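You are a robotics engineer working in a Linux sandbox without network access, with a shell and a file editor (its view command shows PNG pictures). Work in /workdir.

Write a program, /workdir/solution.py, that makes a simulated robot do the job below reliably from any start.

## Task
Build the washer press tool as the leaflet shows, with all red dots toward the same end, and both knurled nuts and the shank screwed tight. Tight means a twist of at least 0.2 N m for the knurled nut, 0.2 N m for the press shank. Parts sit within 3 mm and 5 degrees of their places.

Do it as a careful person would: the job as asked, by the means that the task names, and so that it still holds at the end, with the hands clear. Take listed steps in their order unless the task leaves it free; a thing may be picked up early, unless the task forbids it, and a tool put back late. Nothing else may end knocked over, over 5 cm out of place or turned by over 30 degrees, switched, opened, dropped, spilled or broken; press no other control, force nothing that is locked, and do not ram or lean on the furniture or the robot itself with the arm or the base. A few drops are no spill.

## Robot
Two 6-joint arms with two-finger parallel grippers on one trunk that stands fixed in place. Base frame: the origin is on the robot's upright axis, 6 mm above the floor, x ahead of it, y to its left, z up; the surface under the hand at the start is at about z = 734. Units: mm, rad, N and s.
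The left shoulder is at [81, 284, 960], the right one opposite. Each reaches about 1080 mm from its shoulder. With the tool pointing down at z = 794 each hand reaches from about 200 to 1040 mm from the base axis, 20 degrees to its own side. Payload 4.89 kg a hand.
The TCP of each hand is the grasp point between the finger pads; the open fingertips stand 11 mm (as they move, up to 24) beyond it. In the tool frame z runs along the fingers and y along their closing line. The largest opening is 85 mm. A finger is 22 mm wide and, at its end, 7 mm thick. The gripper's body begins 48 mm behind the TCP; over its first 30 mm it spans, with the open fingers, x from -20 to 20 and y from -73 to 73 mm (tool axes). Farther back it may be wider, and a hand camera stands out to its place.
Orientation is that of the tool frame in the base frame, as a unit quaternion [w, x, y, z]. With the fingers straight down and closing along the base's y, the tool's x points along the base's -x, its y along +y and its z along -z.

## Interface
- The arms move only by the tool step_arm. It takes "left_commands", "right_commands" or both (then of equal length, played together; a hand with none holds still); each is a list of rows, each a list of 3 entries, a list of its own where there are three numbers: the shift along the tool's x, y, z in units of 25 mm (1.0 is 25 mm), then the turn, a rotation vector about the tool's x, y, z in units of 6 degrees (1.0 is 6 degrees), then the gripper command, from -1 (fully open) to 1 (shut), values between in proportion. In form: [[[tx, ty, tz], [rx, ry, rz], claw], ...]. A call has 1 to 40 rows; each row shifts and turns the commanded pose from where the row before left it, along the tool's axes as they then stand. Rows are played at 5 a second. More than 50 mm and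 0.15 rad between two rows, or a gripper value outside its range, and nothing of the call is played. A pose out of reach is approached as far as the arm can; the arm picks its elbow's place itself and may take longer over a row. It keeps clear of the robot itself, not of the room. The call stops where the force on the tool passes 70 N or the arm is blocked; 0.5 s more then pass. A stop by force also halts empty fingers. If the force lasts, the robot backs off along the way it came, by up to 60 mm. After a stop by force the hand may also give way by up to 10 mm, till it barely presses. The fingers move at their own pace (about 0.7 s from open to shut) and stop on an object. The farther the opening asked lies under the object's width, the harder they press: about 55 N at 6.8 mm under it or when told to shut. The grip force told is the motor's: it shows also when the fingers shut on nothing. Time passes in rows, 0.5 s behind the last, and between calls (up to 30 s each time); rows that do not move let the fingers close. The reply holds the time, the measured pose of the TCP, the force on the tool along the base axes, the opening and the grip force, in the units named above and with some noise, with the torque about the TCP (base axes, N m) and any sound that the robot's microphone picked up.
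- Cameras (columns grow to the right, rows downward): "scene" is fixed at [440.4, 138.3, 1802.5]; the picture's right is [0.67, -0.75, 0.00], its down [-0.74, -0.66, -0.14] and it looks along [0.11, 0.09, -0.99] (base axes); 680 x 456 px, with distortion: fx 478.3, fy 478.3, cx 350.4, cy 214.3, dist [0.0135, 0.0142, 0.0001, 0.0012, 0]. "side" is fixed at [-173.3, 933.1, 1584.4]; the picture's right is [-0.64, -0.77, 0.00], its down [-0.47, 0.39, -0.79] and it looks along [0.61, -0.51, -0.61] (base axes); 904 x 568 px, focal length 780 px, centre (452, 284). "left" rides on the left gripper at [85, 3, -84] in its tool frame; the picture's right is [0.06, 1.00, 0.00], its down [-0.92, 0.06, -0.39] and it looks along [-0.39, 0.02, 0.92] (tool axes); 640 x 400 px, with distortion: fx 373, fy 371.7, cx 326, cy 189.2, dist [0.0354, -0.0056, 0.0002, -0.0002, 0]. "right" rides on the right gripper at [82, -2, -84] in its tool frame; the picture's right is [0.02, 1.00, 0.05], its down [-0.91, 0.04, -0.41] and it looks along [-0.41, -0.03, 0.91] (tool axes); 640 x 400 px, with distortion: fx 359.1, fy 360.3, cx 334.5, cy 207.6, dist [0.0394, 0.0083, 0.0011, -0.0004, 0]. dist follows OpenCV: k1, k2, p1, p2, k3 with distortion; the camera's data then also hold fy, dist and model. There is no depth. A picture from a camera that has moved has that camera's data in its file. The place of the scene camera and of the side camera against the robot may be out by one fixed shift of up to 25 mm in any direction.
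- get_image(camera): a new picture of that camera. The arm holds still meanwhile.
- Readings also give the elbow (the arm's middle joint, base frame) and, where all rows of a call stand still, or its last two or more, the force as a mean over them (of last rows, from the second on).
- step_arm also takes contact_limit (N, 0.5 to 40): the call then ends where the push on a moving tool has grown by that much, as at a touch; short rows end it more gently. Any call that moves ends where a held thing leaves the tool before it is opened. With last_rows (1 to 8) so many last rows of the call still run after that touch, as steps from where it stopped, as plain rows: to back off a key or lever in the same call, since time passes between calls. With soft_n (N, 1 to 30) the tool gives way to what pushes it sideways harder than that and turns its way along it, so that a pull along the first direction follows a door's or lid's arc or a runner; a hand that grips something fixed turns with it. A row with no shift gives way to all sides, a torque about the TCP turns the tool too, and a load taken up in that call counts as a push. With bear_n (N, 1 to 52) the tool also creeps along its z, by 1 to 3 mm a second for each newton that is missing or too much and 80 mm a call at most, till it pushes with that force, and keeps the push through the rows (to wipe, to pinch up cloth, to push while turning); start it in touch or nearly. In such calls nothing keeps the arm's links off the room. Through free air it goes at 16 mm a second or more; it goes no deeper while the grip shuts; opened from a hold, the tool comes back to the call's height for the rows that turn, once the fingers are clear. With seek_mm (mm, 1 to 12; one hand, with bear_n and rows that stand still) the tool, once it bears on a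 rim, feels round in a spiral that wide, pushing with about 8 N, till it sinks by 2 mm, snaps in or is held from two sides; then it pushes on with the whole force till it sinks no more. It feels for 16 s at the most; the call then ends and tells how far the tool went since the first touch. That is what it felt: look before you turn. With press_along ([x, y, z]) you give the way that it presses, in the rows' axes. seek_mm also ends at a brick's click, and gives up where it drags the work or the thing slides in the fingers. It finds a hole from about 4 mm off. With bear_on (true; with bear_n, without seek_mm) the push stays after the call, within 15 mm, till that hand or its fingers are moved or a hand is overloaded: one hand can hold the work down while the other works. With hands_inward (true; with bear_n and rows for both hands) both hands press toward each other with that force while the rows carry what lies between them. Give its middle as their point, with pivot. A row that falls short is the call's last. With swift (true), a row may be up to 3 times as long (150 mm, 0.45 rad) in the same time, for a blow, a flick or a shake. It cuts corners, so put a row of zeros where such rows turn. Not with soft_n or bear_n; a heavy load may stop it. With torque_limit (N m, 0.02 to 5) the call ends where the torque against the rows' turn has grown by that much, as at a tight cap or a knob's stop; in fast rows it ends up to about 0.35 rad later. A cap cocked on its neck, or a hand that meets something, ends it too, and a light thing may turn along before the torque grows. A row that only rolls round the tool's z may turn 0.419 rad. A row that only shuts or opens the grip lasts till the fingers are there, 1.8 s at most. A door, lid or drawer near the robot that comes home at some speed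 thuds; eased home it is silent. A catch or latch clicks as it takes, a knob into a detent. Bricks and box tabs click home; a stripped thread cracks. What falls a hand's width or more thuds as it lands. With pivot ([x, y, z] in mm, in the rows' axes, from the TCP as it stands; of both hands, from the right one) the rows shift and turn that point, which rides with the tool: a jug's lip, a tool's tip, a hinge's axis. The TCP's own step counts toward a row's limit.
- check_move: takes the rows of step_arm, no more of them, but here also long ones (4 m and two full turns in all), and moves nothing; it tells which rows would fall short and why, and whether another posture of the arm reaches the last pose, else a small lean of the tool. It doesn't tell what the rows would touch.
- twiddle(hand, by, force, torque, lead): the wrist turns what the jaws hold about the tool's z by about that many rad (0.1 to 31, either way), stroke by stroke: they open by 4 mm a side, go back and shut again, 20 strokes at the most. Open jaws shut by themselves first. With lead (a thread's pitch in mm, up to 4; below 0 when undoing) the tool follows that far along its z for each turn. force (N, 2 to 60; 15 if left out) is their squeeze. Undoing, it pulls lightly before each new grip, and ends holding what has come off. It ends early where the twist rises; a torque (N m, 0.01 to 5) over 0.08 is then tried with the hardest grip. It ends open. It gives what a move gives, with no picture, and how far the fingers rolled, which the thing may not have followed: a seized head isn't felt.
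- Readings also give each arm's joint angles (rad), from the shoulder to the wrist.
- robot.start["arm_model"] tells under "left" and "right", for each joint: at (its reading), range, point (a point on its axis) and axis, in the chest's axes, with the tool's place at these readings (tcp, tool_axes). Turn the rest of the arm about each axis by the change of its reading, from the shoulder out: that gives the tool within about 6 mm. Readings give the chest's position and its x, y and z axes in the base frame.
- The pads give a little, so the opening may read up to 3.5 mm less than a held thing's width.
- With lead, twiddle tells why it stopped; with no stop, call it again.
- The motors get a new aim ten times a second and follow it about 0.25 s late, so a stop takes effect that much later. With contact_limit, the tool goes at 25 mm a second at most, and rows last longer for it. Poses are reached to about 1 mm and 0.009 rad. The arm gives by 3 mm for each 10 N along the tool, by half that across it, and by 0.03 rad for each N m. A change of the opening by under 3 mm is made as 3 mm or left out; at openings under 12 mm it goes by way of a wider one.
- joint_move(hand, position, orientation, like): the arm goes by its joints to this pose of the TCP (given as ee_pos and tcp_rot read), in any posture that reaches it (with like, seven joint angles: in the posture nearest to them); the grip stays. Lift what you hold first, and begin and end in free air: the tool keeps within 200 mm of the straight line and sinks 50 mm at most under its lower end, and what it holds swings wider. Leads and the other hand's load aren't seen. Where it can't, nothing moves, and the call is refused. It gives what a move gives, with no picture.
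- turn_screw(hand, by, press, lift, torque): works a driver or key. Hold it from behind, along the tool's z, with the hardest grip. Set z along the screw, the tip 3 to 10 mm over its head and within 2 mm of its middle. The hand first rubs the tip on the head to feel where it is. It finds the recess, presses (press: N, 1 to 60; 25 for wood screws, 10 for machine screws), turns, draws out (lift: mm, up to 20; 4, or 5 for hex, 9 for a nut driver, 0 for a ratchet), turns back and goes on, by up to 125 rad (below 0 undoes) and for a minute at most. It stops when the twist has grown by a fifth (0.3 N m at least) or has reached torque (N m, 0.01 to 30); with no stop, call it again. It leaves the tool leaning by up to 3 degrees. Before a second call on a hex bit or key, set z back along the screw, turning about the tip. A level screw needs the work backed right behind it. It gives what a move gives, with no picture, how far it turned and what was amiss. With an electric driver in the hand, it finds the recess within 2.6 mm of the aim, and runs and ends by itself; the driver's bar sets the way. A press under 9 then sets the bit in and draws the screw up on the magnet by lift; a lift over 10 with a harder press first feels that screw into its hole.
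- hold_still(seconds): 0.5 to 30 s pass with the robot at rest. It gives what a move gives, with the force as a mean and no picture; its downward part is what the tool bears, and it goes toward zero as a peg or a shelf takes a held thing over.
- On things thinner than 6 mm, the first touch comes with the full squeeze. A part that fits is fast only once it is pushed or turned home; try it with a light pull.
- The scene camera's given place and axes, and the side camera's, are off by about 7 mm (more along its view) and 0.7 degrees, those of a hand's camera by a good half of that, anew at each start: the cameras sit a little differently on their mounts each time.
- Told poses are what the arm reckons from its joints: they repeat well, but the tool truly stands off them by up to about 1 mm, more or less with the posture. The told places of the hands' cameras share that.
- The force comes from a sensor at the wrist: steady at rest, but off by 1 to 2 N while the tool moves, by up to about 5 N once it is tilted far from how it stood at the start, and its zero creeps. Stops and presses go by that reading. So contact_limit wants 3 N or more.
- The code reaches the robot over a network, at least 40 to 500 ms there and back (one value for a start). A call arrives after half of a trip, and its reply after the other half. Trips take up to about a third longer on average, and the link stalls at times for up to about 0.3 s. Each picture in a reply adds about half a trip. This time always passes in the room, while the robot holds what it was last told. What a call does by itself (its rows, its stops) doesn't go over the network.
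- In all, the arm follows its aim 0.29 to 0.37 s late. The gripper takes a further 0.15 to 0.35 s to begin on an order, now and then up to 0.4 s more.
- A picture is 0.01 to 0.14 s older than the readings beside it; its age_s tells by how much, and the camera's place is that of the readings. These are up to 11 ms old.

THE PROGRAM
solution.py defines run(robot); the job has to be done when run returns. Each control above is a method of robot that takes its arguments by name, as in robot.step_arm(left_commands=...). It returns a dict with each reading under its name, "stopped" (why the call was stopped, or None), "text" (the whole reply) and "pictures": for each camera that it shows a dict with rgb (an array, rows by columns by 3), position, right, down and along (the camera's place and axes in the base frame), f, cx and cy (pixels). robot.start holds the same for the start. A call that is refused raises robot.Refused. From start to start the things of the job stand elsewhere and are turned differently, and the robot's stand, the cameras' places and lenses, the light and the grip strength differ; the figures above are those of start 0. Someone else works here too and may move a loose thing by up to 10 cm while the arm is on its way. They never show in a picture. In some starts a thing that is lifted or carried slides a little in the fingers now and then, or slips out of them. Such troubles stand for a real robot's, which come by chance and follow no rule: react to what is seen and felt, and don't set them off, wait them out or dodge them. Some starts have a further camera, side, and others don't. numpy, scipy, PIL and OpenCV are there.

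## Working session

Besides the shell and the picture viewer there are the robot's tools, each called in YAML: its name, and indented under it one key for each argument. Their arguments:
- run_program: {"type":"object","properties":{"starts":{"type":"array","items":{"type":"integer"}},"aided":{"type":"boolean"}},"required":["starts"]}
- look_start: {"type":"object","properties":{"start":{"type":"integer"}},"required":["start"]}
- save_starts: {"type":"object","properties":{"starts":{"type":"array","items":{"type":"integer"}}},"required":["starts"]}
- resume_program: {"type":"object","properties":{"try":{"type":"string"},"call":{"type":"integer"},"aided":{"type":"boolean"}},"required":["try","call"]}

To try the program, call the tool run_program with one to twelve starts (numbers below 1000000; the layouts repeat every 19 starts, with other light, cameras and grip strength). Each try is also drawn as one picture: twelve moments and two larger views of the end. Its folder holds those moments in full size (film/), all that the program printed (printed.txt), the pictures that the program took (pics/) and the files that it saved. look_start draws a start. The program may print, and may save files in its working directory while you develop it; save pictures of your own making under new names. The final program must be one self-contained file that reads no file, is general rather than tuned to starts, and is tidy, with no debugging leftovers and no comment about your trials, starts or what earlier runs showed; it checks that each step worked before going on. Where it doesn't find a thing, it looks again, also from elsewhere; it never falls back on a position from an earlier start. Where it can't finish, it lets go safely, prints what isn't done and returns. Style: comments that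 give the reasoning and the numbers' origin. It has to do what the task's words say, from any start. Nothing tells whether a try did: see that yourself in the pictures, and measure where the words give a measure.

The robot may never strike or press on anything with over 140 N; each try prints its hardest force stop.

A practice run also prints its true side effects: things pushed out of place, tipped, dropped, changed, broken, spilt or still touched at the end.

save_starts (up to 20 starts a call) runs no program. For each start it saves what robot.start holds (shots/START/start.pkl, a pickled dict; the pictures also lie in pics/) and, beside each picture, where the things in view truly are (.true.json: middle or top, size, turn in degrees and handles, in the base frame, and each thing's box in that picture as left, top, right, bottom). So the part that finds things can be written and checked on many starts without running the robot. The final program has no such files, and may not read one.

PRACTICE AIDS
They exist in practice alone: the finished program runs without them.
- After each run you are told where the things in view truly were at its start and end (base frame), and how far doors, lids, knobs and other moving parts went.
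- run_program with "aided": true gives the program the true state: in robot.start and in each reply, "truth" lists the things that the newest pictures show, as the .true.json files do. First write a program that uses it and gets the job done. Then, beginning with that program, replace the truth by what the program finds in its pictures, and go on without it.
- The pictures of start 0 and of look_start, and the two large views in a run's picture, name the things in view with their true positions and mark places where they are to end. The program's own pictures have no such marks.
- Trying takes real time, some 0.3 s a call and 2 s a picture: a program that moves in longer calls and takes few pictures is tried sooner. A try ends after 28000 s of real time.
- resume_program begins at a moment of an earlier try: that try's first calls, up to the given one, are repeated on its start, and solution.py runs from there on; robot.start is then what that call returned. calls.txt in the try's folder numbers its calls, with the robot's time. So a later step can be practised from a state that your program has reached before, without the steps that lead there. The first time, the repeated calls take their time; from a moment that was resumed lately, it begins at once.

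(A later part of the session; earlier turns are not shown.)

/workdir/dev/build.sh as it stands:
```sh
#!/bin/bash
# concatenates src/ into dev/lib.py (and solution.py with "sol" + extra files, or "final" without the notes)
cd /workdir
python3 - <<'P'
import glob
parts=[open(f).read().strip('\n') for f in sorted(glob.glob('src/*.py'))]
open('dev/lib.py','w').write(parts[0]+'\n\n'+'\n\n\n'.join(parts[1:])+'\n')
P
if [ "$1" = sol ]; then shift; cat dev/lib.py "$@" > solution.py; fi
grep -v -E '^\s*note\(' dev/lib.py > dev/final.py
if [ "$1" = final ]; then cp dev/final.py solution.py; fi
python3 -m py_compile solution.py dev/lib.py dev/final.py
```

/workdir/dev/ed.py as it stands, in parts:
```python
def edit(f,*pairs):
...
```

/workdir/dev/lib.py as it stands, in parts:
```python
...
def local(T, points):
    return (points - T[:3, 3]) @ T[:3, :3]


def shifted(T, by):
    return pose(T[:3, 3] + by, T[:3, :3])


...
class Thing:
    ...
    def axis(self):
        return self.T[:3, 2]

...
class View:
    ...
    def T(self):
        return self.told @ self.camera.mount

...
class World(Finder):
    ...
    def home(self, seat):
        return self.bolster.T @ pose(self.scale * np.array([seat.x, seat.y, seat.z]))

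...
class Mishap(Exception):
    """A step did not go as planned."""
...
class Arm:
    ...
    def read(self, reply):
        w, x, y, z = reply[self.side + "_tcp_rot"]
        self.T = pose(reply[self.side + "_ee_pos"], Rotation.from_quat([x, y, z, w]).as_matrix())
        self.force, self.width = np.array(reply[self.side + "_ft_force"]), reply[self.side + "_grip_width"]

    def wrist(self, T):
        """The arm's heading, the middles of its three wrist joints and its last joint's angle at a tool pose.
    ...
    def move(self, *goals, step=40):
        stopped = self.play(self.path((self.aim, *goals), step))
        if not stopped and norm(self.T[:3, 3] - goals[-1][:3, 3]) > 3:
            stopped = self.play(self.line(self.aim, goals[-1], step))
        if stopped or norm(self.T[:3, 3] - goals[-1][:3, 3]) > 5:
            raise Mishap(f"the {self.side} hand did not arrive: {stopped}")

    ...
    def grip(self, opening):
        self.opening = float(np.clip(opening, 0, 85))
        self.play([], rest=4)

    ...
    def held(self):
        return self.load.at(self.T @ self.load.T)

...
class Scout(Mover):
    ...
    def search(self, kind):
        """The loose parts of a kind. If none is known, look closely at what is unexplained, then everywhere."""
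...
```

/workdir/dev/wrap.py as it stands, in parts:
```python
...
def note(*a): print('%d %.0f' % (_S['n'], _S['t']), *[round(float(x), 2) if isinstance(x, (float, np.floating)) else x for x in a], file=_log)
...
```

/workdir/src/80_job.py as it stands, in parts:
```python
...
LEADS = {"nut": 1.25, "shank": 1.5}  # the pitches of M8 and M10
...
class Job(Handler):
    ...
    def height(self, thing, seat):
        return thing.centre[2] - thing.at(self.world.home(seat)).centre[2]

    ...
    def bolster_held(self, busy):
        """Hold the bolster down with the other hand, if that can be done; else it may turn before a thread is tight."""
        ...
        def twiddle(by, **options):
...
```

```bash
cd /workdir && cat src/50_arm.py src/75_handle.py
```

```text
# ---------------------------------------------------------------------------
# The arms
# ---------------------------------------------------------------------------

class Mishap(Exception):
    """A step did not go as planned."""


def tip_reach(width):
    """How far the fingertips stand beyond the TCP: they swing on a 57.5 mm link, 11 mm open to 24 shut."""
    return np.sqrt(57.5 ** 2 - (width / 2 - 5.5) ** 2) - 33


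@lru_cache(None)
def hand_shape(width):
    """The palm, and each finger's pad, carrier and two links at this opening, in the tool frame."""
    tip, y = tip_reach(width), width / 2
    boxes = [(0, 0, -145, -64, 75, 84)]
    for s in (-1, 1):
        boxes += [(0, s * (y + 3.8), tip - 38, tip, 22, 7.6),
                  (0, s * (y + 11), tip - 38, tip - 17, 16, 8),
                  (0, s * (y + 17), tip - 58, tip - 36, 28, 29),
                  (0, s * (y + 8), -80, tip - 39, 39, 14)]
    return Shape(boxes)


@lru_cache(None)
def hand_points(width, opening):
    """Points all over the room that the hand and its camera take up between two openings."""
    extras = Shape([(0, 0, -100, -48, 44, 146), (0, 0, -60, tip_reach(opening) - 54, 30, 96 + 0.6 * opening),
                    (72, 0, -125, -62, 70, 56), (-55, 0, -125, -78, 44, 56)])
    points = []
    for shape in (hand_shape(width), hand_shape(opening), extras):
        for mid, half in zip(shape.mids, shape.halves):
            counts = np.ceil(2 * half / (2.5 if half[1] < 3.9 else 7)).astype(int) + 1
            grid = np.array(list(product(*(np.linspace(-1, 1, n) for n in counts))))
            points.append(mid + half * grid[np.abs(grid).max(1) == 1])
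    return np.unique(np.vstack(points), axis=0)


# The room that a hand sweeps as it rolls: with its fingers, with their links and with its camera.
SWEPT = Shape([], [(0, 0, -10, 25, 70), (0, 0, -62, -10, 150), (0, 0, -140, -62, 224)])
# The underside of a wrist joint's housing, with 15 mm to spare.
WRIST = 75 * np.array([rot(a * Z) @ rot(b * Y) @ -Z for a in np.arange(0, 6.2, 0.2) for b in np.arange(0.1, 1.6, 0.2)])


def tool_axes(yaw, lean=(0, 0, 0)):
    return rot(lean) @ rot(yaw * Z) @ DOWN


class Arm:
    """One arm with its gripper and camera. T is the measured pose and aim the commanded one."""

    def __init__(self, robot, side):
        self.robot, self.side, self.sign = robot, side, 1 if side == "left" else -1
        chest = pose(robot.start["chest position"], np.transpose(robot.start["chest axes"]))
        self.base = apply(chest, robot.start["arm_model"][side]["point"][0])
        # Beside its shoulder and high up, a hand is clear of the other arm and of the scene camera's view.
        self.parking = pose((330, 620 * self.sign, 1050), tool_axes(0.6 * self.sign))
        self.camera = Camera()
        self.read(robot.start)
        self.aim, self.opening = self.T, 85
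        self.load = None  # the thing in the fingers, posed in the tool frame
        self.first_hold = self.load_match = None  # its pose and its match when it was gripped

    def read(self, reply):
        w, x, y, z = reply[self.side + "_tcp_rot"]
        self.T = pose(reply[self.side + "_ee_pos"], Rotation.from_quat([x, y, z, w]).as_matrix())
        self.force, self.width = np.array(reply[self.side + "_ft_force"]), reply[self.side + "_grip_width"]

    def wrist(self, T):
        """The arm's heading, the middles of its three wrist joints and its last joint's angle at a tool pose.

        The arm model gives 242 mm from the TCP to the wrist, then offsets of 100 and 127 mm;
        the wrist works in a plane 134 mm beside the base axis.
        """
        last = T[:3, 3] - 242 * T[:3, 2]
        out = last - self.base
        angle = heading(out) + self.sign * np.arcsin(min(1, 134.2 / norm(out[:2])))
        aside = np.array([-np.sin(angle), np.cos(angle), 0])
        ahead = unit(np.cross(T[:3, 2], aside))
        joints = np.array([last, last - 100 * ahead, last - 100 * ahead + 127 * self.sign * aside])
        return angle, joints, np.arctan2(ahead @ T[:3, 1], -ahead @ T[:3, 0])

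    def skeleton(self, T):
        """Points along the links at a tool pose: an upper arm of 425 mm, set 138 mm inward, and a forearm of 392 mm."""
        angle, joints, _ = self.wrist(T)
        aside, out = rot(angle * Z) @ Y, joints[2] - self.base
        lift = np.arccos(min(1, (425 ** 2 + out @ out - 392 ** 2) / (2 * 425 * norm(out))))
        elbow, inward = self.base + 425 * rot(-lift * aside) @ unit(out), -138 * self.sign * aside
        corners = [self.base + inward, elbow + inward, elbow, *joints[::-1]]
        return np.linspace(corners[:-1], corners[1:], 12).reshape(-1, 3)

    def body(self, T, points):
        """These points of the hand, and points on the wrist, at a tool pose."""
        return np.vstack([apply(T, points), (self.wrist(T)[1][:, None] + WRIST).reshape(-1, 3)])

    def strain(self, T):
        """Zero for an easy pose, 1 at the limits: 806 of the arm's 817 mm, 2.9 of the last joint's 3.05 rad."""
        _, joints, roll = self.wrist(T)
        stretch = norm(joints[2] - self.base)
        return max(0, (stretch - 770) / 36, (330 - stretch) / 80, (abs(roll) - 2.3) / 0.6)

    def within_reach(self, T):
        while norm(self.wrist(T)[1][2] - self.base) > 804:
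            T = shifted(T, 3 * unit((self.base - T[:3, 3]) * (1, 1, 0)))
        return T

    def line(self, start, end, step=40):
        """The rows' poses on a straight way. The hand rolls the way round that its last joint allows."""
        ends = []
        for T in (start, end):
            lean, angle = swing(-Z, T[:3, 2]), self.wrist(T)[0]
            ends.append(np.r_[T[:3, 3], lean, angle + wrap(heading(rot(-lean) @ -T[:3, 0]) - angle)])
        way = ends[1] - ends[0]
        turn = norm(way[3:6]) + abs(way[6])
        count = int(np.ceil(max(1e-6, norm(way[:3]) / step, turn / 0.14)))
        return [pose(c[:3], tool_axes(c[6], c[3:6])) for c in np.linspace(*ends, count + 1)[1:]]

    def path(self, route, step=40):
        return [T for a, b in zip(route, route[1:]) if not np.allclose(a, b) for T in self.line(a, b, step)]

    def play(self, poses, rest=2, loaded=False, **options):
        """Pass through the poses and rest some rows. Returns why the call stopped, if it did."""
        poses = list(poses) + [poses[-1] if poses else self.aim] * rest
        for first in range(0, len(poses), 40):
            rows = []
            for T in poses[first:first + 40]:
                step, self.aim = inv(self.aim) @ T, T
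                rows.append([(step[:3, 3] / 25).tolist(), (rotvec(step) / np.radians(6)).tolist(),
                             float(1 - 2 * self.opening / 85)])
            reply = self.robot.step_arm(**{self.side + "_commands": rows}, **options)
            self.read(reply)
            if reply["stopped"]:
                break
        if reply["stopped"] or "bear_n" in options:
            self.aim = self.T
        elif not (options or loaded):
            # In free air the tool stands within about half a mm and 0.005 rad of its aim.
            turn = np.clip(rotvec(self.aim @ inv(self.T)), -0.005, 0.005)
            shift = np.clip((self.aim - self.T)[:3, 3], -0.6, 0.6)
            self.aim = pose(self.T[:3, 3] + shift, rot(turn) @ self.T[:3, :3])
        return reply["stopped"]

    def move(self, *goals, step=40):
        stopped = self.play(self.path((self.aim, *goals), step))
        if not stopped and norm(self.T[:3, 3] - goals[-1][:3, 3]) > 3:
            stopped = self.play(self.line(self.aim, goals[-1], step))
        if stopped or norm(self.T[:3, 3] - goals[-1][:3, 3]) > 5:
            raise Mishap(f"the {self.side} hand did not arrive: {stopped}")

    def settle(self, goal):
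        """Move to a pose as exactly as the arm can."""
        for _ in range(3):
            self.move(goal, step=20)
            if norm(self.T[:2, 3] - goal[:2, 3]) < 0.5 and norm(rotvec(self.T @ inv(goal))) < 0.007:
                break

    def feel(self, goal, step, limit):
        """Move toward a pose until the push has grown by the limit. Returns whether it did."""
        return bool(self.play(self.line(self.aim, goal, step), contact_limit=limit))

    def push(self, force):
        """Push straight down, giving way sideways: the arm bends outward under load, and a side force jams a pin."""
        self.play([], 8, bear_n=force, soft_n=1.5, press_along=(-self.T[2, :3]).tolist())

    def drive(self, depth, force):
        """Push down by steps until the tool has sunk this far or bears this force. Returns the force.

        Each step takes back the arm's outward bend, which would tip a pin that is barely in its hole.
        """
        start, free = self.T, self.force
        for _ in range(12):
            if (self.force - free)[2] > force or (start - self.T)[2, 3] > depth:
                break
            self.play([shifted(self.aim, (*(start - self.T)[:2, 3], -4))], loaded=True)
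            note("drive", (self.T - start)[:3, 3], self.force - free)
        return (self.force - free)[2]

    def hold_down(self):
        """Feel for a top just below, and stay pushing on it with about 28 N: a leaning hand yields 0.45 mm for each."""
        if self.feel(shifted(self.aim, -16 * Z), 1.5, 5):
            self.play(self.line(self.aim, shifted(self.aim, -13 * Z), 4), loaded=True)

    def wiggle(self, force):
        """Push down while circling by 1.5 mm, which walks a tight pin into its hole."""
        circles = [shifted(self.aim, rot(a * Z) @ (1.5 * X)) for a in np.arange(24) * np.pi / 4]
        self.play(circles + [self.aim], bear_n=force, press_along=(-self.T[2, :3]).tolist())

    def relax(self, free):
        """Give way until the force is back at its free reading. The arm yields 0.15 to 0.3 mm for each N."""
        for _ in range(4):
            push = self.force - free
            if norm(push) < 3:
                break
            self.play([shifted(self.aim, push * (0.15, 0.15, 0.3))])

    def grip(self, opening):
        self.opening = float(np.clip(opening, 0, 85))
        self.play([], rest=4)

    @property
    def hand(self):
        return Thing("hand", hand_shape(round(self.width)), self.T)

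    @property
    def holding(self):
        return self.width > self.opening + 2.5

    @property
    def held(self):
        return self.load.at(self.T @ self.load.T)

    def look(self):
        return View(self.robot.get_image(camera=self.side)["pictures"][self.side], self.camera, [self.hand])


# ---------------------------------------------------------------------------
# Taking things and putting them down
# ---------------------------------------------------------------------------

# One picture tells depth poorly, so each fit of a held thing keeps one coordinate. Just gripped, it is still
# at the height that was measured before. Later it may have sagged, or swung about the closing line.
GRIPPED = np.array([2, 2, 0.02, 0.01, 0.005, 0.01])
SAGGED = np.array([0.02, 1, 3, 0.01, 0.01, 0.01])
SWUNG = np.array([1, 1, 5, 0.01, 0.2, 0.01])


class Handler(Scout):
    def __init__(self, robot):
        super().__init__(robot)
        self.tried = []  # the grasps that were tried for the present step; others go first

    def planner(self, *without, arms=None):
        things = [t for t in self.world.things if t not in without]
        return Planner(arms or self.arms, Terrain(things, self.world.level), self.world.scale, self.tried)

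    def take(self, things, plan_for, arms=None):
        """Take the thing with the best plan, after measuring it closely. Returns the plan, if there is one."""
        world = self.world
        plans = [(plan_for(self.planner(thing, arms=arms), thing), thing) for thing in things]
        plan, thing = min((p for p in plans if p[0]), key=lambda p: p[0].cost, default=(None, None))
        if plan is None:
            return None
        arm = plan.arm
        if not world.update(thing, self.two_looks(arm, thing.centre, plan.tool)):
            raise Mishap(f"the {thing.kind} is no longer where it was")
        plan = plan_for(self.planner(thing, arms=[arm]), thing)
        if plan is None:
            return None
        note("take", thing.kind, arm.side, "cost", plan.cost, "at", thing.centre, "tilt", np.degrees(np.arccos(min(1, thing.axis[2]))), "lean", np.degrees(np.arccos(min(1, -plan.tool[2, 2]))))
        self.clasp(plan, thing)
        world.things.remove(thing)
        arm.load = thing.at(inv(arm.T) @ thing.T)
        arm.load.T, arm.load_match = self.fit_load(arm, arm.look(), arm.load.T, GRIPPED)
        arm.first_hold = arm.load.T
        note("load", arm.load.T[:3, 3], (arm.held.T - thing.T)[:3, 3] @ arm.T[:3, :3], arm.load_match)
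        # The heaviest part weighs under 12 N; a harder pull means that something hangs on.
        if arm.feel(arm.within_reach(shifted(arm.aim, 30 * Z)), 5, 25):
            if arm.holding:
                self.release(arm)
            raise Mishap(f"the {thing.kind} did not come along")
        return plan

    def clasp(self, plan, thing):
        """Close the fingers on a thing, after a last look from just above it."""
        arm, tool, closing = plan.arm, plan.tool, plan.tool[:3, 1]
        self.tried.append(tool)
        arm.opening = opening_for(plan.width)
        above = shifted(tool, 30 * unit(Z - closing * closing[2]))
        self.travel(arm, above)
        arm.settle(above)
        view, others = arm.look(), self.world.besides(thing)
        seen = fit(thing, [view], others)
        note("last look", seen.centre - thing.centre, match(seen, [view], others))
        if match(seen, [view], others) < 0.7 * POOR_MATCH or norm(seen.centre - thing.centre) > 2.5:
            raise Mishap(f"the {thing.kind} has moved")
        if arm.feel(tool, 5, 6) and norm((arm.T - tool)[:3, 3]) > 1.5:
            self.world.lost.append(thing.centre)
            raise Mishap(f"the fingers met something beside the {thing.kind}")
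        arm.grip(plan.width - 8)  # the full squeeze needs 6.8 mm
        note("gripped", arm.width - plan.width, arm.force)
        if not (arm.holding and -4.5 < arm.width - plan.width < 2.5):
            if thing.kind in PARTS:
                self.world.forget(thing, ghost=True)
            raise Mishap(f"the fingers closed to {arm.width:.0f} mm, which is not the {thing.kind}'s width")

    def fit_load(self, arm, view, start, sigma, reaches=CLOSE):
        """The held thing's pose in the tool frame, fitted from this start, and its match."""
        closing = arm.T[:3, 1]
        ahead = unit(np.cross(Z, closing))
        pads = pose(apply(arm.T, 15 * Z), np.c_[ahead, closing, np.cross(ahead, closing)])
        seen = fit(arm.load.at(arm.T @ start), [view], self.world.things, reaches, sigma, pads)
        return inv(arm.T) @ seen.T, match(seen, [view], self.world.things)

    def check_load(self, arm):
        """Measure how the thing sits in the fingers now. Returns the picture."""
        if not arm.holding:
            raise Mishap(f"the {arm.load.kind} slipped out of the fingers")
        view = arm.look()
        T, quality = self.fit_load(arm, view, arm.first_hold, SAGGED)
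        note("load now", arm.load.at(T).centre - arm.load.at(arm.first_hold).centre, np.degrees(rotvec(T @ inv(arm.first_hold)))[1], quality)
        if quality > 0.85 * arm.load_match and norm((T - arm.first_hold)[:3, 3]) < 1.6:
            T = self.fit_load(arm, view, arm.first_hold, GRIPPED)[0]
        else:
            starts = [shifted(turned(arm.first_hold, pitch * Y, 15 * Z), (x, 0, z))
                      for x, z, pitch in product((-5, 0, 5), (-5, 0, 5, 10), (-0.4, -0.2, 0, 0.2, 0.4))]
            sags = [shifted(arm.first_hold, z * arm.T[2, :3]) for z in range(-15, 10, 3)]
            for sigma, tries, luck in ((SAGGED, sags, 0.06), (SWUNG, starts, 0.13)):  # luck: what freedom alone gains
                fits = [self.fit_load(arm, view, start, sigma, (10,) + CLOSE) for start in tries]
                best = max(fits, key=lambda f: f[1])
                note("load far", arm.load.at(best[0]).centre - arm.load.at(arm.first_hold).centre, np.degrees(rotvec(best[0] @ inv(arm.first_hold)))[1], best[1])
                if best[1] > quality + luck:
                    T, quality = best
                    note("SLID")
        arm.load.T = T
        view.hands.append(arm.held)
        return view

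    def release(self, arm, thing=None):
        self.world.things.append(thing or arm.held)
        arm.load = None
        arm.grip(opening_for(arm.width))
        arm.move(arm.within_reach(shifted(arm.aim, 35 * Z)), step=10)

    def set_down(self, arm, goal):
        self.travel(arm, shifted(goal @ inv(arm.load.T), 25 * Z))
        self.check_load(arm)
        tool = goal @ inv(arm.load.T)
        arm.move(shifted(tool, 20 * Z), step=10)
        if not arm.feel(shifted(tool, 5 * Z), 5, 6):
            arm.feel(shifted(tool, -12 * Z), 1, 4)
        note("set down", arm.load.kind, arm.held.centre, (arm.T - tool)[:3, 3])
        thing = arm.held
        self.release(arm, thing)
        if 0.1 < abs(thing.axis[2]) < 0.99 or thing.outline[:, 2].min() > self.world.level + 3:  # it topples or drops
            self.world.forget(thing)

    def lift_clear(self, arm):
        """Lift the held thing gently above all that it might hang on. Returns whether it came free."""
        rise = self.world.top_near([arm.held.centre], arm.load.shape.radius + 10) + 25 - arm.held.outline[:, 2].min()
        return rise < 0 or not arm.feel(arm.within_reach(shifted(arm.aim, rise * Z)), 5, 25)

    def free_hands(self):
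        """After a mishap: note what was dropped, put down what is still held, and open the fingers."""
        for arm in self.arms:
            if arm.load and not arm.holding:
                self.world.lost.append(arm.held.centre)
                arm.load = None
            if arm.load and not self.lift_clear(arm):
                self.release(arm)
            elif arm.load:
                planner = self.planner()
                goals = (planner.leave(arm, rests) for rests in self.world.rests_aside(arm.held, self.arms))
                goal = next((G for G in goals if G is not None), None)
                if goal is None:
                    arm.feel(shifted(arm.aim, -200 * Z), 5, 6)
                    self.release(arm)
                else:
                    self.set_down(arm, goal)
            elif arm.opening < arm.width - 1:
                arm.grip(opening_for(arm.width))

    def move_aside(self, thing):
        """Put a thing on free bench, as nearly upright as it can be turned."""
        for goals in self.world.rests_aside(thing, self.arms):
            plan = self.take([thing], lambda planner, t: planner.transfer(t, goals, 30))
            if plan:
                self.set_down(plan.arm, plan.goal)
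                return True
        return False

    def make_ready(self, thing):
        """Bring a thing one step nearer to being taken as its seat needs: move it, or else a neighbour."""
        if self.move_aside(thing):
            return
        *_, goals = self.world.rests_aside(thing, self.arms)
        near = sorted((t for t in self.world.loose() if t is not thing), key=lambda t: t.distance(thing.centre))[:4]
        for group in [[t] for t in near] + [near]:
            if self.planner(thing, *group).transfer(thing, goals, 30) and any(self.move_aside(t) for t in group):
                return
        self.world.forget(thing, ghost=True)  # perhaps it was misjudged
        raise Mishap(f"the fingers can't get at the {thing.kind}")

    def bring_near(self, threads):
        """Pull the bolster by a stud until an upright hand can work at each of these points above it."""
        world, bolster = self.world, self.world.bolster

        def strain(T):
            return max(min(arm.strain(pose(point, DOWN)) for arm in self.arms) for point in apply(T, threads))

        if strain(bolster.T) < 0.85:
            return
        arm = self.nearest_arm(bolster.centre)
        if not world.track_bolster(self.two_looks(arm, bolster.centre, pose(axes=DOWN))):
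            self.regain_bolster()
        stud, way, end, blockers = min(world.pulls(), key=lambda pull: norm(pull.way) + 60 * len(pull.blockers)
                                       + 60 * max(strain(pull.end), 0.4) + 1000 * max(strain(pull.end), 0.75)
                                       + 40 * (norm(pull.way) > 46))  # it should stay within 5 cm of its place
        note("pull", way, strain(bolster.T), strain(end), [t.kind for t in blockers])
        for thing in blockers:
            self.move_aside(thing)
        plan = self.planner(bolster).transfer(stud, [shifted(stud.T, way)], 30)
        if plan is None:
            raise Mishap("the bolster stands out of reach")
        self.clasp(plan, bolster)
        plan.arm.feel(shifted(plan.arm.aim, way), 3, 35)
        world.move_bolster(end)
        plan.arm.grip(opening_for(plan.width))
        if not world.track_bolster(self.two_looks(plan.arm, bolster.centre, plan.tool)):
            self.regain_bolster()
```

```bash
cd /workdir && grep -h -E "'force': 60" runs/0*/log.txt | cut -c1-300 | head -20; grep -l -E "'force': 60" runs/0*/log.txt; grep -E "twiddle|torque|tq" runs/022_start67/log.txt | cut -c1-260 | head -40
```

```text
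(no output)
```

```bash
cd /workdir && ls runs/022_start67 runs/024_start76; cut -c1-260 runs/022_start67/log.txt | head -50; head -c 3000 runs/022_start67/printed.txt; grep -n twiddle runs/022_start67/calls.txt | cut -c1-300 | tail -20
```

```text
runs/022_start67:
calls.txt
film
film.png
log.txt
pics
printed.txt
solution.py
state_end.pkl
views.pkl

runs/024_start76:
calls.txt
film
film.png
log.txt
printed.txt
solution.py
state_end.pkl
views.pkl
5 17 [645.4 -93.5 827.2] [3.9 4.3 0. ] [0.38 0.92 0.   1.77 3.63 1.02 1.13] [371.1, 289.0, 1219.0] [529.87 226.29 866.58]
6 18 [646.2 -93.6 822.3] [4.1 3.4 0.1] [0.38 0.93 0.   1.77 3.64 1.01 1.13] [373.1, 288.1, 1214.9] [530.61 226.19 861.68]
7 20 [646.2 -93.7 816.8] [3.6 4.4 0.1] [0.38 0.94 0.   1.77 3.65 1.01 1.13] [375.9, 286.9, 1211.0] [530.64 226.09 856.18]
8 22 [646.1 -93.6 812.1] [ 4.   3.8 -0.5] [0.38 0.95 0.   1.76 3.66 1.01 1.13] [379.2, 286.1, 1207.9] [530.52 226.19 851.48]
9 23 [646.3 -93.4 807. ] [3.8 3.5 0.3] [0.38 0.96 0.   1.76 3.66 1.01 1.13] [381.0, 285.0, 1204.0] [530.65 226.39 846.39]
10 25 [646.1 -93.6 802. ] [4.2 4.1 0.4] [0.38 0.97 0.   1.76 3.67 1.01 1.13] [383.0, 284.1, 1199.9] [530.52 226.19 841.38]
11 27 [645.9 -93.6 796.9] [4.3 3.8 0.3] [0.38 0.98 0.   1.75 3.68 1.01 1.13] [386.1, 283.0, 1196.0] [530.34 226.19 836.28]
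12 28 [646.2 -93.5 792.5] [ 4.   3.8 -0.1] [0.38 0.99 0.   1.75 3.69 1.01 1.13] [387.9, 282.9, 1193.1] [530.58 226.29 831.89]
13 30 [645.8 -93.4 787.2] [ 4.6  4.7 -0.1] [0.38 1.   0.   1.75 3.69 1.01 1.13] [390.8, 282.0, 1188.8] [530.2  226.39 826.58]
14 32 [646.1 -93.5 783.8] [3.4 4.6 4.4] [0.38 1.01 0.   1.74 3.7  1.01 1.13] [393.0, 280.9, 1185.0] [530.53 226.52 822.48]
18 39 saved end cpu 0.4 wall min 0.47
```

```bash
cd /workdir && cat dev/ed.py && cat > dev/e.py <<'E'
from ed import edit
edit('80_job',
'''TWIST = 0.35  # in N m: well over the 0.2 that count as tight, and about where worn pads slip on a nut
''','''TWISTS = (0.35, 0.26)  # in N m: well over the 0.2 that count as tight, and what even slick pads can pass on to a nut
''',
('''        def twiddle(by, **options):''','''    def press(self, seat):'''),
'''        def twiddle(by, **options):
            """Returns how far the fingers rolled, and whether a twist that counts as tight stopped them."""
            reply = self.robot.twiddle(hand=arm.side, by=by, lead=float(np.copysign(lead, by)), **options)
            for each in self.arms:
                each.read(reply)
            arm.aim, arm.opening = arm.T, arm.width
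            note("twiddled", local(self.world.home(seat), arm.held.T[:3, 3]), arm.held.axis[:2] * 57.3, arm.width, way_left)
            why = reply["stopped"] or ""
            slip = re.search(r"([\\d.]+) N m", why)
            return reply.get("fingers rolled", 0), "torque asked" in why or bool(slip) and float(slip[1]) > 0.22

        lead, squeeze, way_left = LEADS[seat.kind], arm.opening, self.height(arm.held, seat)
        stalled_before = slipping = False
        with self.bolster_held(arm):
            for _ in range(8):
                # A squeeze under 30 N may slip unnoticed; the hardest one overshoots where the thread ends.
                rolled, stalled = twiddle(6 if slipping else 31, force=60 if slipping else 30, torque=TWISTS[slipping])
                way_left -= rolled / (2 * np.pi) * lead
                # It was no passing snag if a fresh grip gets it little farther.
                tight = stalled and rolled < 4 and (stalled_before or slipping)
                if tight or way_left < -6:
                    break
                # If the fingers roll on past the thread's end, they slip.
                slipping = bool(way_left < 0 and (slipping or stalled_before or not stalled))
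                stalled_before |= stalled
                # The tool follows the thread only about half of the way, and would lose the knurl.
                arm.move(shifted(arm.aim, (max(way_left, 0) - self.height(arm.held, seat)) * Z))
            if way_left > 3.5:
                twiddle(-31)
                arm.grip(squeeze)
                raise Mishap(f"the {seat.kind} did not run down its thread")
        if not tight:
            self.faults.append(f"the {seat.kind} could not be felt to be tight")

    def press(self, seat):''')
E
cd dev && python3 e.py; cd ..; sed -n '/def screw/,/def press/p' src/80_job.py; cat dev/y.py | head -30; grep saved runs/023_start86/log.txt | head -12
```

```text
def edit(f,*pairs):
    f='/workdir/'+f; s=open(f).read()
    for a,b in zip(pairs[::2],pairs[1::2]):
        if isinstance(a,tuple):
            i=s.index(a[0]); j=s.index(a[1],i) if a[1] else len(s); s=s[:i]+b+s[j:]
        else:
            assert s.count(a)==1,(s.count(a),a); s=s.replace(a,b)
    open(f,'w').write(s)
    def screw(self, arm, seat):
        """Run the part down its thread and tighten it. If the twist rises early, it sits cocked: undo it."""
        def twiddle(by, **options):
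            reply = self.robot.twiddle(hand=arm.side, by=by, lead=float(np.copysign(lead, by)), **options)
            for each in self.arms:
                each.read(reply)
            arm.aim, arm.opening = arm.T, arm.width
            note("twiddled", local(self.world.home(seat), arm.held.T[:3, 3]), arm.held.axis[:2] * 57.3, arm.width, way_left)
            why = reply["stopped"] or ""
            slip = re.search(r"([\d.]+) N m", why)
            return reply.get("fingers rolled", 0), TWIST if "torque asked" in why else float(slip[1]) if slip else 0

        lead, squeeze, way_left, stalls = LEADS[seat.kind], arm.opening, self.height(arm.held, seat), 0
        with self.bolster_held(arm):
            for _ in range(7):
                rolled, twist = twiddle(31, force=30, torque=TWIST)  # a lighter squeeze may slip unnoticed
                way_left -= rolled / (2 * np.pi) * lead
                stalls += twist > 0.75 * TWIST
                # It was no passing snag if a fresh grip gets it little farther. Past the thread's end, something slips.
                if stalls > 1 and twist and rolled < 4 or way_left < -3:
                    break
                # The tool follows the thread only about half of the way, and would lose the knurl.
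                arm.move(shifted(arm.aim, (max(way_left, 0) - self.height(arm.held, seat)) * Z))
            if way_left > 3.5:
                twiddle(-31)
                arm.grip(squeeze)
                raise Mishap(f"the {seat.kind} did not run down its thread")
        if not stalls:
            self.faults.append(f"the {seat.kind} could not be screwed tight")

    def press(self, seat):
RESUME='/workdir/runs/023_start76/state_s.pkl'
CAP=4500; WALL=200
def script(job):
    w=job.world; L,R=job.arms; seat=SEATS[0]
    for a in job.arms: a.read(job.robot.start); a.aim=a.T; a.opening=a.width
    w.move_bolster(shifted(w.bolster.T,(-.32,-.14,-1.08)))
    d=min(w.loose('dowel'),key=lambda t:abs(t.centre[1]+16)); w.things.remove(d); d.T=w.home(seat); w.built[seat]=d
    job.release(R,d)
    views=job.two_looks(R,d.centre,R.T); w.track_bolster(views)
    seen,q=w.measure([d.at(shifted(d.T,l*Z)) for l in range(0,14,3)],views,w.besides(d),LOOSE); note(seen.centre-d.centre,seen.axis,q)
    job.press(seat); job.inspect(seat)
105 146 saved s cpu 60.73 wall min 6.45
138 234 saved 0 cpu 61.82 wall min 7.38
175 298 saved 1 cpu 62.68 wall min 8.41
203 350 saved 2 cpu 63.68 wall min 9.32
255 441 saved 3 cpu 68.51 wall min 10.39
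282 487 saved 4 cpu 69.72 wall min 11.34
307 528 saved 5 cpu 70.58 wall min 11.98
334 571 saved 6 cpu 71.35 wall min 13.37
359 610 saved 7 cpu 72.16 wall min 14.62
401 891 saved 8 cpu 76.21 wall min 67.87
491 1297 saved 9 cpu 87.56 wall min 102.01
516 1344 saved 10 cpu 88.63 wall min 103.4Traceback (most recent call last):
  File "/workdir/dev/e.py", line 2, in <module>
    edit('80_job',
    ~~~~^^^^^^^^^^
    '''TWIST = 0.35  # in N m: well over the 0.2 that count as tight, and about where worn pads slip on a nut
    ^^^^^^^^^^^^^^^^^^^^^^^^^^^^^^^^^^^^^^^^^^^^^^^^^^^^^^^^^^^^^^^^^^^^^^^^^^^^^^^^^^^^^^^^^^^^^^^^^^^^^^^^^
    ...<36 lines>...
    
    
        def press(self, seat):''')
        ^^^^^^^^^^^^^^^^^^^^^^^^^^
  File "/workdir/dev/ed.py", line 2, in edit
    f='/workdir/'+f; s=open(f).read()
                       ~~~~^^^
FileNotFoundError: [Errno 2] No such file or directory: '/workdir/80_job'
```

```bash
cd /workdir && sed -i "s#edit('80_job'#edit('src/80_job.py'#" dev/e.py && cd dev && python3 e.py; cd ..; cat > dev/y.py <<'E'
RESUME='/workdir/runs/023_start86/state_7.pkl'
CAP=4500; WALL=200
def script(job):
    L,R=job.arms; rb=job.robot
    for a in job.arms: a.read(rb.start); a.aim=a.T; a.opening=a.width
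    for k in range(2):
        r=rb.twiddle(hand='right',by=6,force=60,torque=.26,lead=1.25); R.read(r); note(R.T[:3,3], r['right_ft_torque'], R.width, R.wrist(R.T)[2])
    r=rb.step_arm(right_commands=[[[0,0,0],[0,0,0],1]]*5); note(r['right_ft_torque'], r['right_grip_width'], r['right_grasp_force'])
    for i in range(8):
        r=rb.step_arm(right_commands=[[[0,0,0],[0,0,-0.3],1]]*2); note(i, r['right_ft_torque'])
E
dev/build.sh sol dev/wrap.py dev/y.py; sed -n 385,395p runs/023_start86/calls.txt | cut -c1-200
```

```text
385 663.8 s step_arm
386 666.3 s step_arm
387 668.2 s step_arm
388 731.0 s twiddle
389 732.3 s step_arm
390 806.4 s twiddle
391 807.7 s step_arm
392 870.3 s twiddle
393 878.2 s step_arm
394 879.5 s step_arm
395 881.4 s step_arm  File "solution.py", line 2089
    def press(self, seat):    def press(self, seat):
                              ^^^
SyntaxError: invalid syntax
```

```bash
cd /workdir && sed -i 's/    def press(self, seat):    def press(self, seat):/    def press(self, seat):/' src/80_job.py && dev/build.sh sol dev/wrap.py dev/y.py && python3 dev/lint.py; awk 'length>120' dev/final.py
```

```text
unused run
undefined set()
```

resume_program:
  try: "023_start86"
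  call: 391

```text
start 86: the program ran to its end; ended at 930 s after 11 calls; force stops 1, the hardest at 70 N; side effects: press base is still touched; press nut0 is still touched; picture: runs/027_start86/film.png
truly, at the start (base frame, mm): press tool bolster middle [731.0, -60.0, 774.0], turned -120.0 degrees; die plate middle [717.0, 224.0, 770.0], turned -84.0 degrees; stripper plate middle [727.0, 118.0, 769.0], turned -84.0 degrees; punch plate middle [531.0, -51.0, 765.0], turned 65.0 degrees; backing plate middle [576.0, 336.0, 752.0], turned -108.0 degrees; locating dowel middle [511.0, -327.0, 778.0], turned 63.0 degrees; small die ring middle [479.0, -532.0, 752.0], turned 117.0 degrees; strip guide middle [657.0, 115.0, 768.0], turned -84.0 degrees; guide pillar middle [709.0, -311.0, 808.0], turned 130.0 degrees; urethane spring middle [645.0, -545.0, 773.0], turned -8.0 degrees; small punch middle [640.0, -479.0, 786.0], turned 111.0 degrees; locating dowel middle [501.0, -389.0, 778.0], turned 10.0 degrees; large die ring middle [780.0, -228.0, 752.0], turned -83.0 degrees; strip guide middle [612.0, 104.0, 768.0], turned 84.0 degrees; guide pillar middle [720.0, -388.0, 808.0], turned -14.0 degrees; urethane spring middle [666.0, -376.0, 785.0], turned -9.0 degrees
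truly, at the end (base frame, mm): press tool bolster middle [732.0, -59.0, 774.0], turned -120.0 degrees; die plate middle [732.0, -59.0, 772.0], turned -120.0 degrees; stripper plate middle [732.0, -59.0, 791.0], turned -120.0 degrees; punch plate middle [531.0, -51.0, 765.0], turned 65.0 degrees; backing plate middle [576.0, 336.0, 752.0], turned -108.0 degrees; locating dowel middle [732.0, -22.0, 776.0], turned 92.0 degrees; small die ring middle [741.0, -44.0, 772.0], turned 114.0 degrees; strip guide middle [716.0, -49.0, 783.0], turned -120.0 degrees; guide pillar middle [709.0, -311.0, 808.0], turned 130.0 degrees; urethane spring middle [645.0, -545.0, 773.0], turned -8.0 degrees; small punch middle [640.0, -479.0, 786.0], turned 111.0 degrees; locating dowel middle [733.0, -95.0, 776.0], turned 30.0 degrees; large die ring middle [724.0, -73.0, 772.0], turned -15.0 degrees; strip guide middle [749.0, -69.0, 783.0], turned 60.0 degrees; guide pillar middle [720.0, -388.0, 808.0], turned -14.0 degrees; urethane spring middle [666.0, -376.0, 785.0], turned -9.0 degrees
```

```bash
cd /workdir; cut -c1-300 runs/027_start86/log.txt
```

```text
360 862   # twiddle {'hand': 'right', 'by': 6, 'force': 60, 'torque': 0.26, 'lead': 1.25} | stops so far: 1, the hardest at 70 N fingers rolled: 6.004 strokes: 6
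360 862 [700.3 -77.1 823.1] [0.0, 0.09, 0.03] 31.7 1.29
361 919   # twiddle {'hand': 'right', 'by': 6, 'force': 60, 'torque': 0.26, 'lead': 1.25} | stops so far: 1, the hardest at 70 N fingers rolled: 6.004 strokes: 5
361 919 [699.3 -76.4 823.3] [0.04, 0.02, 0.02] 31.7 0.31
362 922 [0.06, 0.05, -0.01] 20.5 24.7
363 923 0 [0.01, 0.08, -0.19]
364 924 1 [-0.15, 0.06, -0.19]
365 925 2 [-0.14, 0.06, -0.16]
366 926 3 [-0.15, 0.13, -0.13]
367 927 4 [-0.06, 0.05, -0.1]
368 928 5 [-0.08, 0.09, -0.08]
369 929 6 [-0.06, -0.04, -0.1]
370 930 7 [-0.08, -0.01, -0.18]
370 930 saved end cpu 2.19 wall min 57.57
```

```bash
cd /workdir && cat > solution.py <<'E'
def run(robot):
    out=[]
    for k in range(3):
        r=robot.step_arm(right_commands=[[[0,0,0],[0,0,0],1]]*5,left_commands=[[[0,0,0],[0,0,0],1]]*5)
        out+=[r['left_grasp_force'],r['right_grasp_force']]
    print(out)
    raise SystemExit("experiment")
E
```

```text
(no output)
```

run_program:
  starts: [0,67,76,77,86,93]
  aided: true

```text
start 0: the program crashed; ended at 7 s after 3 calls; force stops 0; side effects: none; picture: runs/028_start0/film.png
truly, at the start (base frame, mm): press tool bolster middle [648.0, 178.0, 765.0], turned -94.0 degrees; die plate middle [569.0, 524.0, 762.0], turned -43.0 degrees; stripper plate middle [653.0, 446.0, 760.0], turned 50.0 degrees; punch plate middle [712.0, 583.0, 763.0], turned 131.0 degrees; backing plate middle [442.0, 466.0, 754.0], turned 137.0 degrees; locating dowel middle [592.0, -17.0, 770.0], turned -148.0 degrees; small die ring middle [569.0, -4.0, 753.0], turned 141.0 degrees; strip guide middle [604.0, 401.0, 759.0], turned -43.0 degrees; guide pillar middle [795.0, 27.0, 803.0], turned 144.0 degrees; urethane spring middle [547.0,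 209.0, 765.0], turned 67.0 degrees; small punch middle [732.0, -125.0, 778.0], turned 85.0 degrees; locating dowel middle [578.0, -43.0, 770.0], turned 171.0 degrees; large die ring middle [532.0, 75.0, 741.0], turned -24.0 degrees; strip guide middle [571.0, 366.0, 759.0], turned -43.0 degrees; guide pillar middle [804.0, -13.0, 803.0], turned -23.0 degrees; urethane spring middle [746.0, -34.0, 777.0], turned -145.0 degrees
truly, at the end (base frame, mm): press tool bolster middle [648.0, 178.0, 765.0], turned -94.0 degrees; die plate middle [569.0, 524.0, 762.0], turned -43.0 degrees; stripper plate middle [653.0, 446.0, 760.0], turned 50.0 degrees; punch plate middle [712.0, 583.0, 763.0], turned 131.0 degrees; backing plate middle [442.0, 466.0, 754.0], turned 137.0 degrees; locating dowel middle [592.0, -17.0, 770.0], turned -148.0 degrees; small die ring middle [569.0, -4.0, 753.0], turned 141.0 degrees; strip guide middle [604.0, 401.0, 759.0], turned -43.0 degrees; guide pillar middle [795.0, 27.0, 803.0], turned 144.0 degrees; urethane spring middle [547.0, 209.0, 765.0], turned 67.0 degrees; small punch middle [732.0, -125.0, 778.0], turned 85.0 degrees; locating dowel middle [578.0, -43.0, 770.0], turned 171.0 degrees; large die ring middle [532.0, 75.0, 741.0], turned -24.0 degrees; strip guide middle [571.0, 366.0, 759.0], turned -43.0 degrees; guide pillar middle [804.0, -13.0, 803.0], turned -23.0 degrees; urethane spring middle [746.0, -34.0, 777.0], turned -145.0 degrees
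[42.4, 28.7, 42.0, 28.4, 42.1, 29.1]
experiment

start 67: the program crashed; ended at 7 s after 3 calls; force stops 0; side effects: none; picture: runs/028_start67/film.png
truly, at the start (base frame, mm): press tool bolster middle [731.0, -59.0, 774.0], turned -120.0 degrees; die plate middle [717.0, 225.0, 770.0], turned -84.0 degrees; stripper plate middle [727.0, 118.0, 769.0], turned -84.0 degrees; punch plate middle [531.0, -50.0, 765.0], turned 65.0 degrees; backing plate middle [576.0, 336.0, 752.0], turned -108.0 degrees; locating dowel middle [511.0, -327.0, 778.0], turned 63.0 degrees; small die ring middle [479.0, -532.0, 752.0], turned 117.0 degrees; strip guide middle [657.0, 116.0, 768.0], turned -84.0 degrees; guide pillar middle [709.0, -311.0, 808.0], turned 130.0 degrees; urethane spring middle [645.0, -545.0, 773.0], turned -8.0 degrees; small punch middle [640.0, -479.0, 786.0], turned 111.0 degrees; locating dowel middle [502.0, -389.0, 778.0], turned 10.0 degrees; large die ring middle [780.0, -228.0, 752.0], turned -83.0 degrees; strip guide middle [612.0, 104.0, 768.0], turned 84.0 degrees; guide pillar middle [720.0, -387.0, 808.0], turned -14.0 degrees; urethane spring middle [666.0, -376.0, 785.0], turned -9.0 degrees
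truly, at the end (base frame, mm): press tool bolster middle [731.0, -59.0, 774.0], turned -120.0 degrees; die plate middle [717.0, 225.0, 770.0], turned -84.0 degrees; stripper plate middle [727.0, 118.0, 769.0], turned -84.0 degrees; punch plate middle [531.0, -50.0, 765.0], turned 65.0 degrees; backing plate middle [576.0, 336.0, 752.0], turned -108.0 degrees; locating dowel middle [511.0, -327.0, 778.0], turned 63.0 degrees; small die ring middle [479.0, -532.0, 752.0], turned 117.0 degrees; strip guide middle [657.0, 116.0, 768.0], turned -84.0 degrees; guide pillar middle [709.0, -311.0, 808.0], turned 130.0 degrees; urethane spring middle [645.0, -545.0, 773.0], turned -8.0 degrees; small punch middle [640.0, -479.0, 786.0], turned 111.0 degrees; locating dowel middle [502.0, -389.0, 778.0], turned 10.0 degrees; large die ring middle [780.0, -228.0, 752.0], turned -83.0 degrees; strip guide middle [612.0, 104.0, 768.0], turned 84.0 degrees; guide pillar middle [720.0, -387.0, 808.0], turned -14.0 degrees; urethane spring middle [666.0, -376.0, 785.0], turned -9.0 degrees
[44.3, 31.6, 44.4, 31.7, 44.5, 32.1]
experiment

start 76: the program crashed; ended at 8 s after 3 calls; force stops 0; side effects: none; picture: runs/028_start76/film.png
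truly, at the start (base frame, mm): press tool bolster middle [648.0, 178.0, 765.0], turned -94.0 degrees; die plate middle [569.0, 524.0, 762.0], turned -43.0 degrees; stripper plate middle [653.0, 446.0, 760.0], turned 50.0 degrees; punch plate middle [712.0, 583.0, 763.0], turned 131.0 degrees; backing plate middle [442.0, 466.0, 754.0], turned 137.0 degrees; locating dowel middle [592.0, -17.0, 770.0], turned -148.0 degrees; small die ring middle [569.0, -4.0, 753.0], turned 141.0 degrees; strip guide middle [604.0, 401.0, 759.0], turned -43.0 degrees; guide pillar middle [795.0, 27.0, 803.0], turned 144.0 degrees; urethane spring middle [547.0, 209.0, 765.0], turned 67.0 degrees; small punch middle [732.0, -125.0, 778.0], turned 85.0 degrees; locating dowel middle [578.0, -43.0, 770.0], turned 171.0 degrees; large die ring middle [532.0, 75.0, 741.0], turned -24.0 degrees; strip guide middle [571.0, 366.0, 759.0], turned -43.0 degrees; guide pillar middle [804.0, -13.0, 803.0], turned -23.0 degrees; urethane spring middle [746.0, -34.0, 777.0], turned -145.0 degrees
truly, at the end (base frame, mm): press tool bolster middle [648.0, 178.0, 765.0], turned -94.0 degrees; die plate middle [569.0, 524.0, 762.0], turned -43.0 degrees; stripper plate middle [653.0, 446.0, 760.0], turned 50.0 degrees; punch plate middle [712.0, 583.0, 763.0], turned 131.0 degrees; backing plate middle [442.0, 466.0, 754.0], turned 137.0 degrees; locating dowel middle [592.0, -17.0, 770.0], turned -148.0 degrees; small die ring middle [569.0, -4.0, 753.0], turned 141.0 degrees; strip guide middle [604.0, 401.0, 759.0], turned -43.0 degrees; guide pillar middle [795.0, 27.0, 803.0], turned 144.0 degrees; urethane spring middle [547.0, 209.0, 765.0], turned 67.0 degrees; small punch middle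 [732.0, -125.0, 778.0], turned 85.0 degrees; locating dowel middle [578.0, -43.0, 770.0], turned 171.0 degrees; large die ring middle [532.0, 75.0, 741.0], turned -24.0 degrees; strip guide middle [571.0, 366.0, 759.0], turned -43.0 degrees; guide pillar middle [804.0, -13.0, 803.0], turned -23.0 degrees; urethane spring middle [746.0, -34.0, 777.0], turned -145.0 degrees
[20.0, 18.1, 20.3, 17.8, 20.1, 18.2]
experiment

start 77: the program crashed; ended at 6 s after 3 calls; force stops 0; side effects: none; picture: runs/028_start77/film.png
truly, at the start (base frame, mm): press tool bolster middle [802.0, 0.0, 776.0], turned -72.0 degrees; die plate middle [798.0, 336.0, 771.0], turned -54.0 degrees; stripper plate middle [749.0, 234.0, 769.0], turned -120.0 degrees; punch plate middle [878.0, 259.0, 778.0], turned -105.0 degrees; backing plate middle [728.0, 419.0, 765.0], turned 105.0 degrees; locating dowel middle [682.0, -235.0, 781.0], turned -103.0 degrees; small die ring middle [630.0, -64.0, 752.0], turned -152.0 degrees; strip guide middle [689.0, 274.0, 768.0], turned -120.0 degrees; guide pillar middle [906.0, -247.0, 814.0], turned 33.0 degrees; urethane spring middle [783.0, -217.0, 788.0], turned 148.0 degrees; small punch middle [839.0, -413.0, 789.0], turned 93.0 degrees; locating dowel middle [684.0, -288.0, 781.0], turned -178.0 degrees; large die ring middle [941.0, -235.0, 764.0], turned 173.0 degrees; strip guide middle [645.0, 300.0, 768.0], turned -120.0 degrees; guide pillar middle [891.0, -296.0, 814.0], turned -37.0 degrees; urethane spring middle [819.0, -319.0, 788.0], turned 8.0 degrees
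truly, at the end (base frame, mm): press tool bolster middle [802.0, 0.0, 776.0], turned -72.0 degrees; die plate middle [798.0, 336.0, 771.0], turned -54.0 degrees; stripper plate middle [749.0, 234.0, 769.0], turned -120.0 degrees; punch plate middle [878.0, 259.0, 778.0], turned -105.0 degrees; backing plate middle [728.0, 419.0, 765.0], turned 105.0 degrees; locating dowel middle [682.0, -235.0, 781.0], turned -103.0 degrees; small die ring middle [630.0, -64.0, 752.0], turned -152.0 degrees; strip guide middle [689.0, 274.0, 768.0], turned -120.0 degrees; guide pillar middle [906.0, -247.0, 814.0], turned 33.0 degrees; urethane spring middle [783.0, -217.0, 788.0], turned 148.0 degrees; small punch middle [839.0, -413.0, 789.0], turned 93.0 degrees; locating dowel middle [684.0, -288.0, 781.0], turned -178.0 degrees; large die ring middle [941.0, -235.0, 764.0], turned 173.0 degrees; strip guide middle [645.0, 300.0, 768.0], turned -120.0 degrees; guide pillar middle [891.0, -296.0, 814.0], turned -37.0 degrees; urethane spring middle [819.0, -319.0, 788.0], turned 8.0 degrees
[55.4, 55.5, 55.2, 56.1, 54.6, 55.9]
experiment

start 86: the program crashed; ended at 6 s after 3 calls; force stops 0; side effects: none; picture: runs/028_start86/film.png
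truly, at the start (base frame, mm): press tool bolster middle [731.0, -60.0, 774.0], turned -120.0 degrees; die plate middle [717.0, 224.0, 770.0], turned -84.0 degrees; stripper plate middle [727.0, 118.0, 769.0], turned -84.0 degrees; punch plate middle [531.0, -51.0, 765.0], turned 65.0 degrees; backing plate middle [576.0, 336.0, 752.0], turned -108.0 degrees; locating dowel middle [511.0, -327.0, 778.0], turned 63.0 degrees; small die ring middle [479.0, -532.0, 752.0], turned 117.0 degrees; strip guide middle [657.0, 115.0, 768.0], turned -84.0 degrees; guide pillar middle [709.0, -311.0, 808.0], turned 130.0 degrees; urethane spring middle [645.0, -545.0, 773.0], turned -8.0 degrees; small punch middle [640.0, -479.0, 786.0], turned 111.0 degrees; locating dowel middle [501.0, -389.0, 778.0], turned 10.0 degrees; large die ring middle [780.0, -228.0, 752.0], turned -83.0 degrees; strip guide middle [612.0, 104.0, 768.0], turned 84.0 degrees; guide pillar middle [720.0, -388.0, 808.0], turned -14.0 degrees; urethane spring middle [666.0, -376.0, 785.0], turned -9.0 degrees
truly, at the end (base frame, mm): press tool bolster middle [731.0, -60.0, 774.0], turned -120.0 degrees; die plate middle [717.0, 224.0, 770.0], turned -84.0 degrees; stripper plate middle [727.0, 118.0, 769.0], turned -84.0 degrees; punch plate middle [531.0, -51.0, 765.0], turned 65.0 degrees; backing plate middle [576.0, 336.0, 752.0], turned -108.0 degrees; locating dowel middle [511.0, -327.0, 778.0], turned 63.0 degrees; small die ring middle [479.0, -532.0, 752.0], turned 117.0 degrees; strip guide middle [657.0, 115.0, 768.0], turned -84.0 degrees; guide pillar middle [709.0, -311.0, 808.0], turned 130.0 degrees; urethane spring middle [645.0, -545.0, 773.0], turned -8.0 degrees; small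 punch middle [640.0, -479.0, 786.0], turned 111.0 degrees; locating dowel middle [501.0, -389.0, 778.0], turned 10.0 degrees; large die ring middle [780.0, -228.0, 752.0], turned -83.0 degrees; strip guide middle [612.0, 104.0, 768.0], turned 84.0 degrees; guide pillar middle [720.0, -388.0, 808.0], turned -14.0 degrees; urethane spring middle [666.0, -376.0, 785.0], turned -9.0 degrees
[19.9, 19.7, 19.7, 20.2, 20.8, 20.5]
experiment

start 93: the program crashed; ended at 6 s after 3 calls; force stops 0; side effects: none; picture: runs/028_start93/film.png
truly, at the start (base frame, mm): press tool bolster middle [859.0, -46.0, 777.0], turned -65.0 degrees; die plate middle [878.0, 282.0, 772.0], turned -84.0 degrees; stripper plate middle [891.0, 164.0, 770.0], turned -84.0 degrees; punch plate middle [1039.0, 317.0, 773.0], turned 116.0 degrees; backing plate middle [710.0, -20.0, 753.0], turned -142.0 degrees; locating dowel middle [686.0, -229.0, 781.0], turned -11.0 degrees; small die ring middle [686.0, -144.0, 752.0], turned 28.0 degrees; strip guide middle [824.0, 163.0, 769.0], turned -84.0 degrees; guide pillar middle [911.0, -280.0, 814.0], turned 31.0 degrees; urethane spring middle [719.0, -196.0, 776.0], turned -103.0 degrees; small punch middle [813.0, -436.0, 789.0], turned 99.0 degrees; locating dowel middle [689.0, -292.0, 781.0], turned -98.0 degrees; large die ring middle [622.0, -412.0, 752.0], turned 40.0 degrees; strip guide middle [777.0, 158.0, 769.0], turned -84.0 degrees; guide pillar middle [903.0, -316.0, 814.0], turned 166.0 degrees; urethane spring middle [834.0, -359.0, 788.0], turned -30.0 degrees
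truly, at the end (base frame, mm): press tool bolster middle [859.0, -46.0, 777.0], turned -65.0 degrees; die plate middle [878.0, 282.0, 772.0], turned -84.0 degrees; stripper plate middle [891.0, 164.0, 770.0], turned -84.0 degrees; punch plate middle [1039.0, 317.0, 773.0], turned 116.0 degrees; backing plate middle [710.0, -20.0, 753.0], turned -142.0 degrees; locating dowel middle [686.0, -229.0, 781.0], turned -11.0 degrees; small die ring middle [686.0, -144.0, 752.0], turned 28.0 degrees; strip guide middle [824.0, 163.0, 769.0], turned -84.0 degrees; guide pillar middle [911.0, -280.0, 814.0], turned 31.0 degrees; urethane spring middle [719.0, -196.0, 776.0], turned -103.0 degrees; small punch middle [813.0, -436.0, 789.0], turned 99.0 degrees; locating dowel middle [689.0, -292.0, 781.0], turned -98.0 degrees; large die ring middle [622.0, -412.0, 752.0], turned 40.0 degrees; strip guide middle [777.0, 158.0, 769.0], turned -84.0 degrees; guide pillar middle [903.0, -316.0, 814.0], turned 166.0 degrees; urethane spring middle [834.0, -359.0, 788.0], turned -30.0 degrees
[16.3, 16.7, 17.4, 17.0, 17.3, 17.0]
experiment
```

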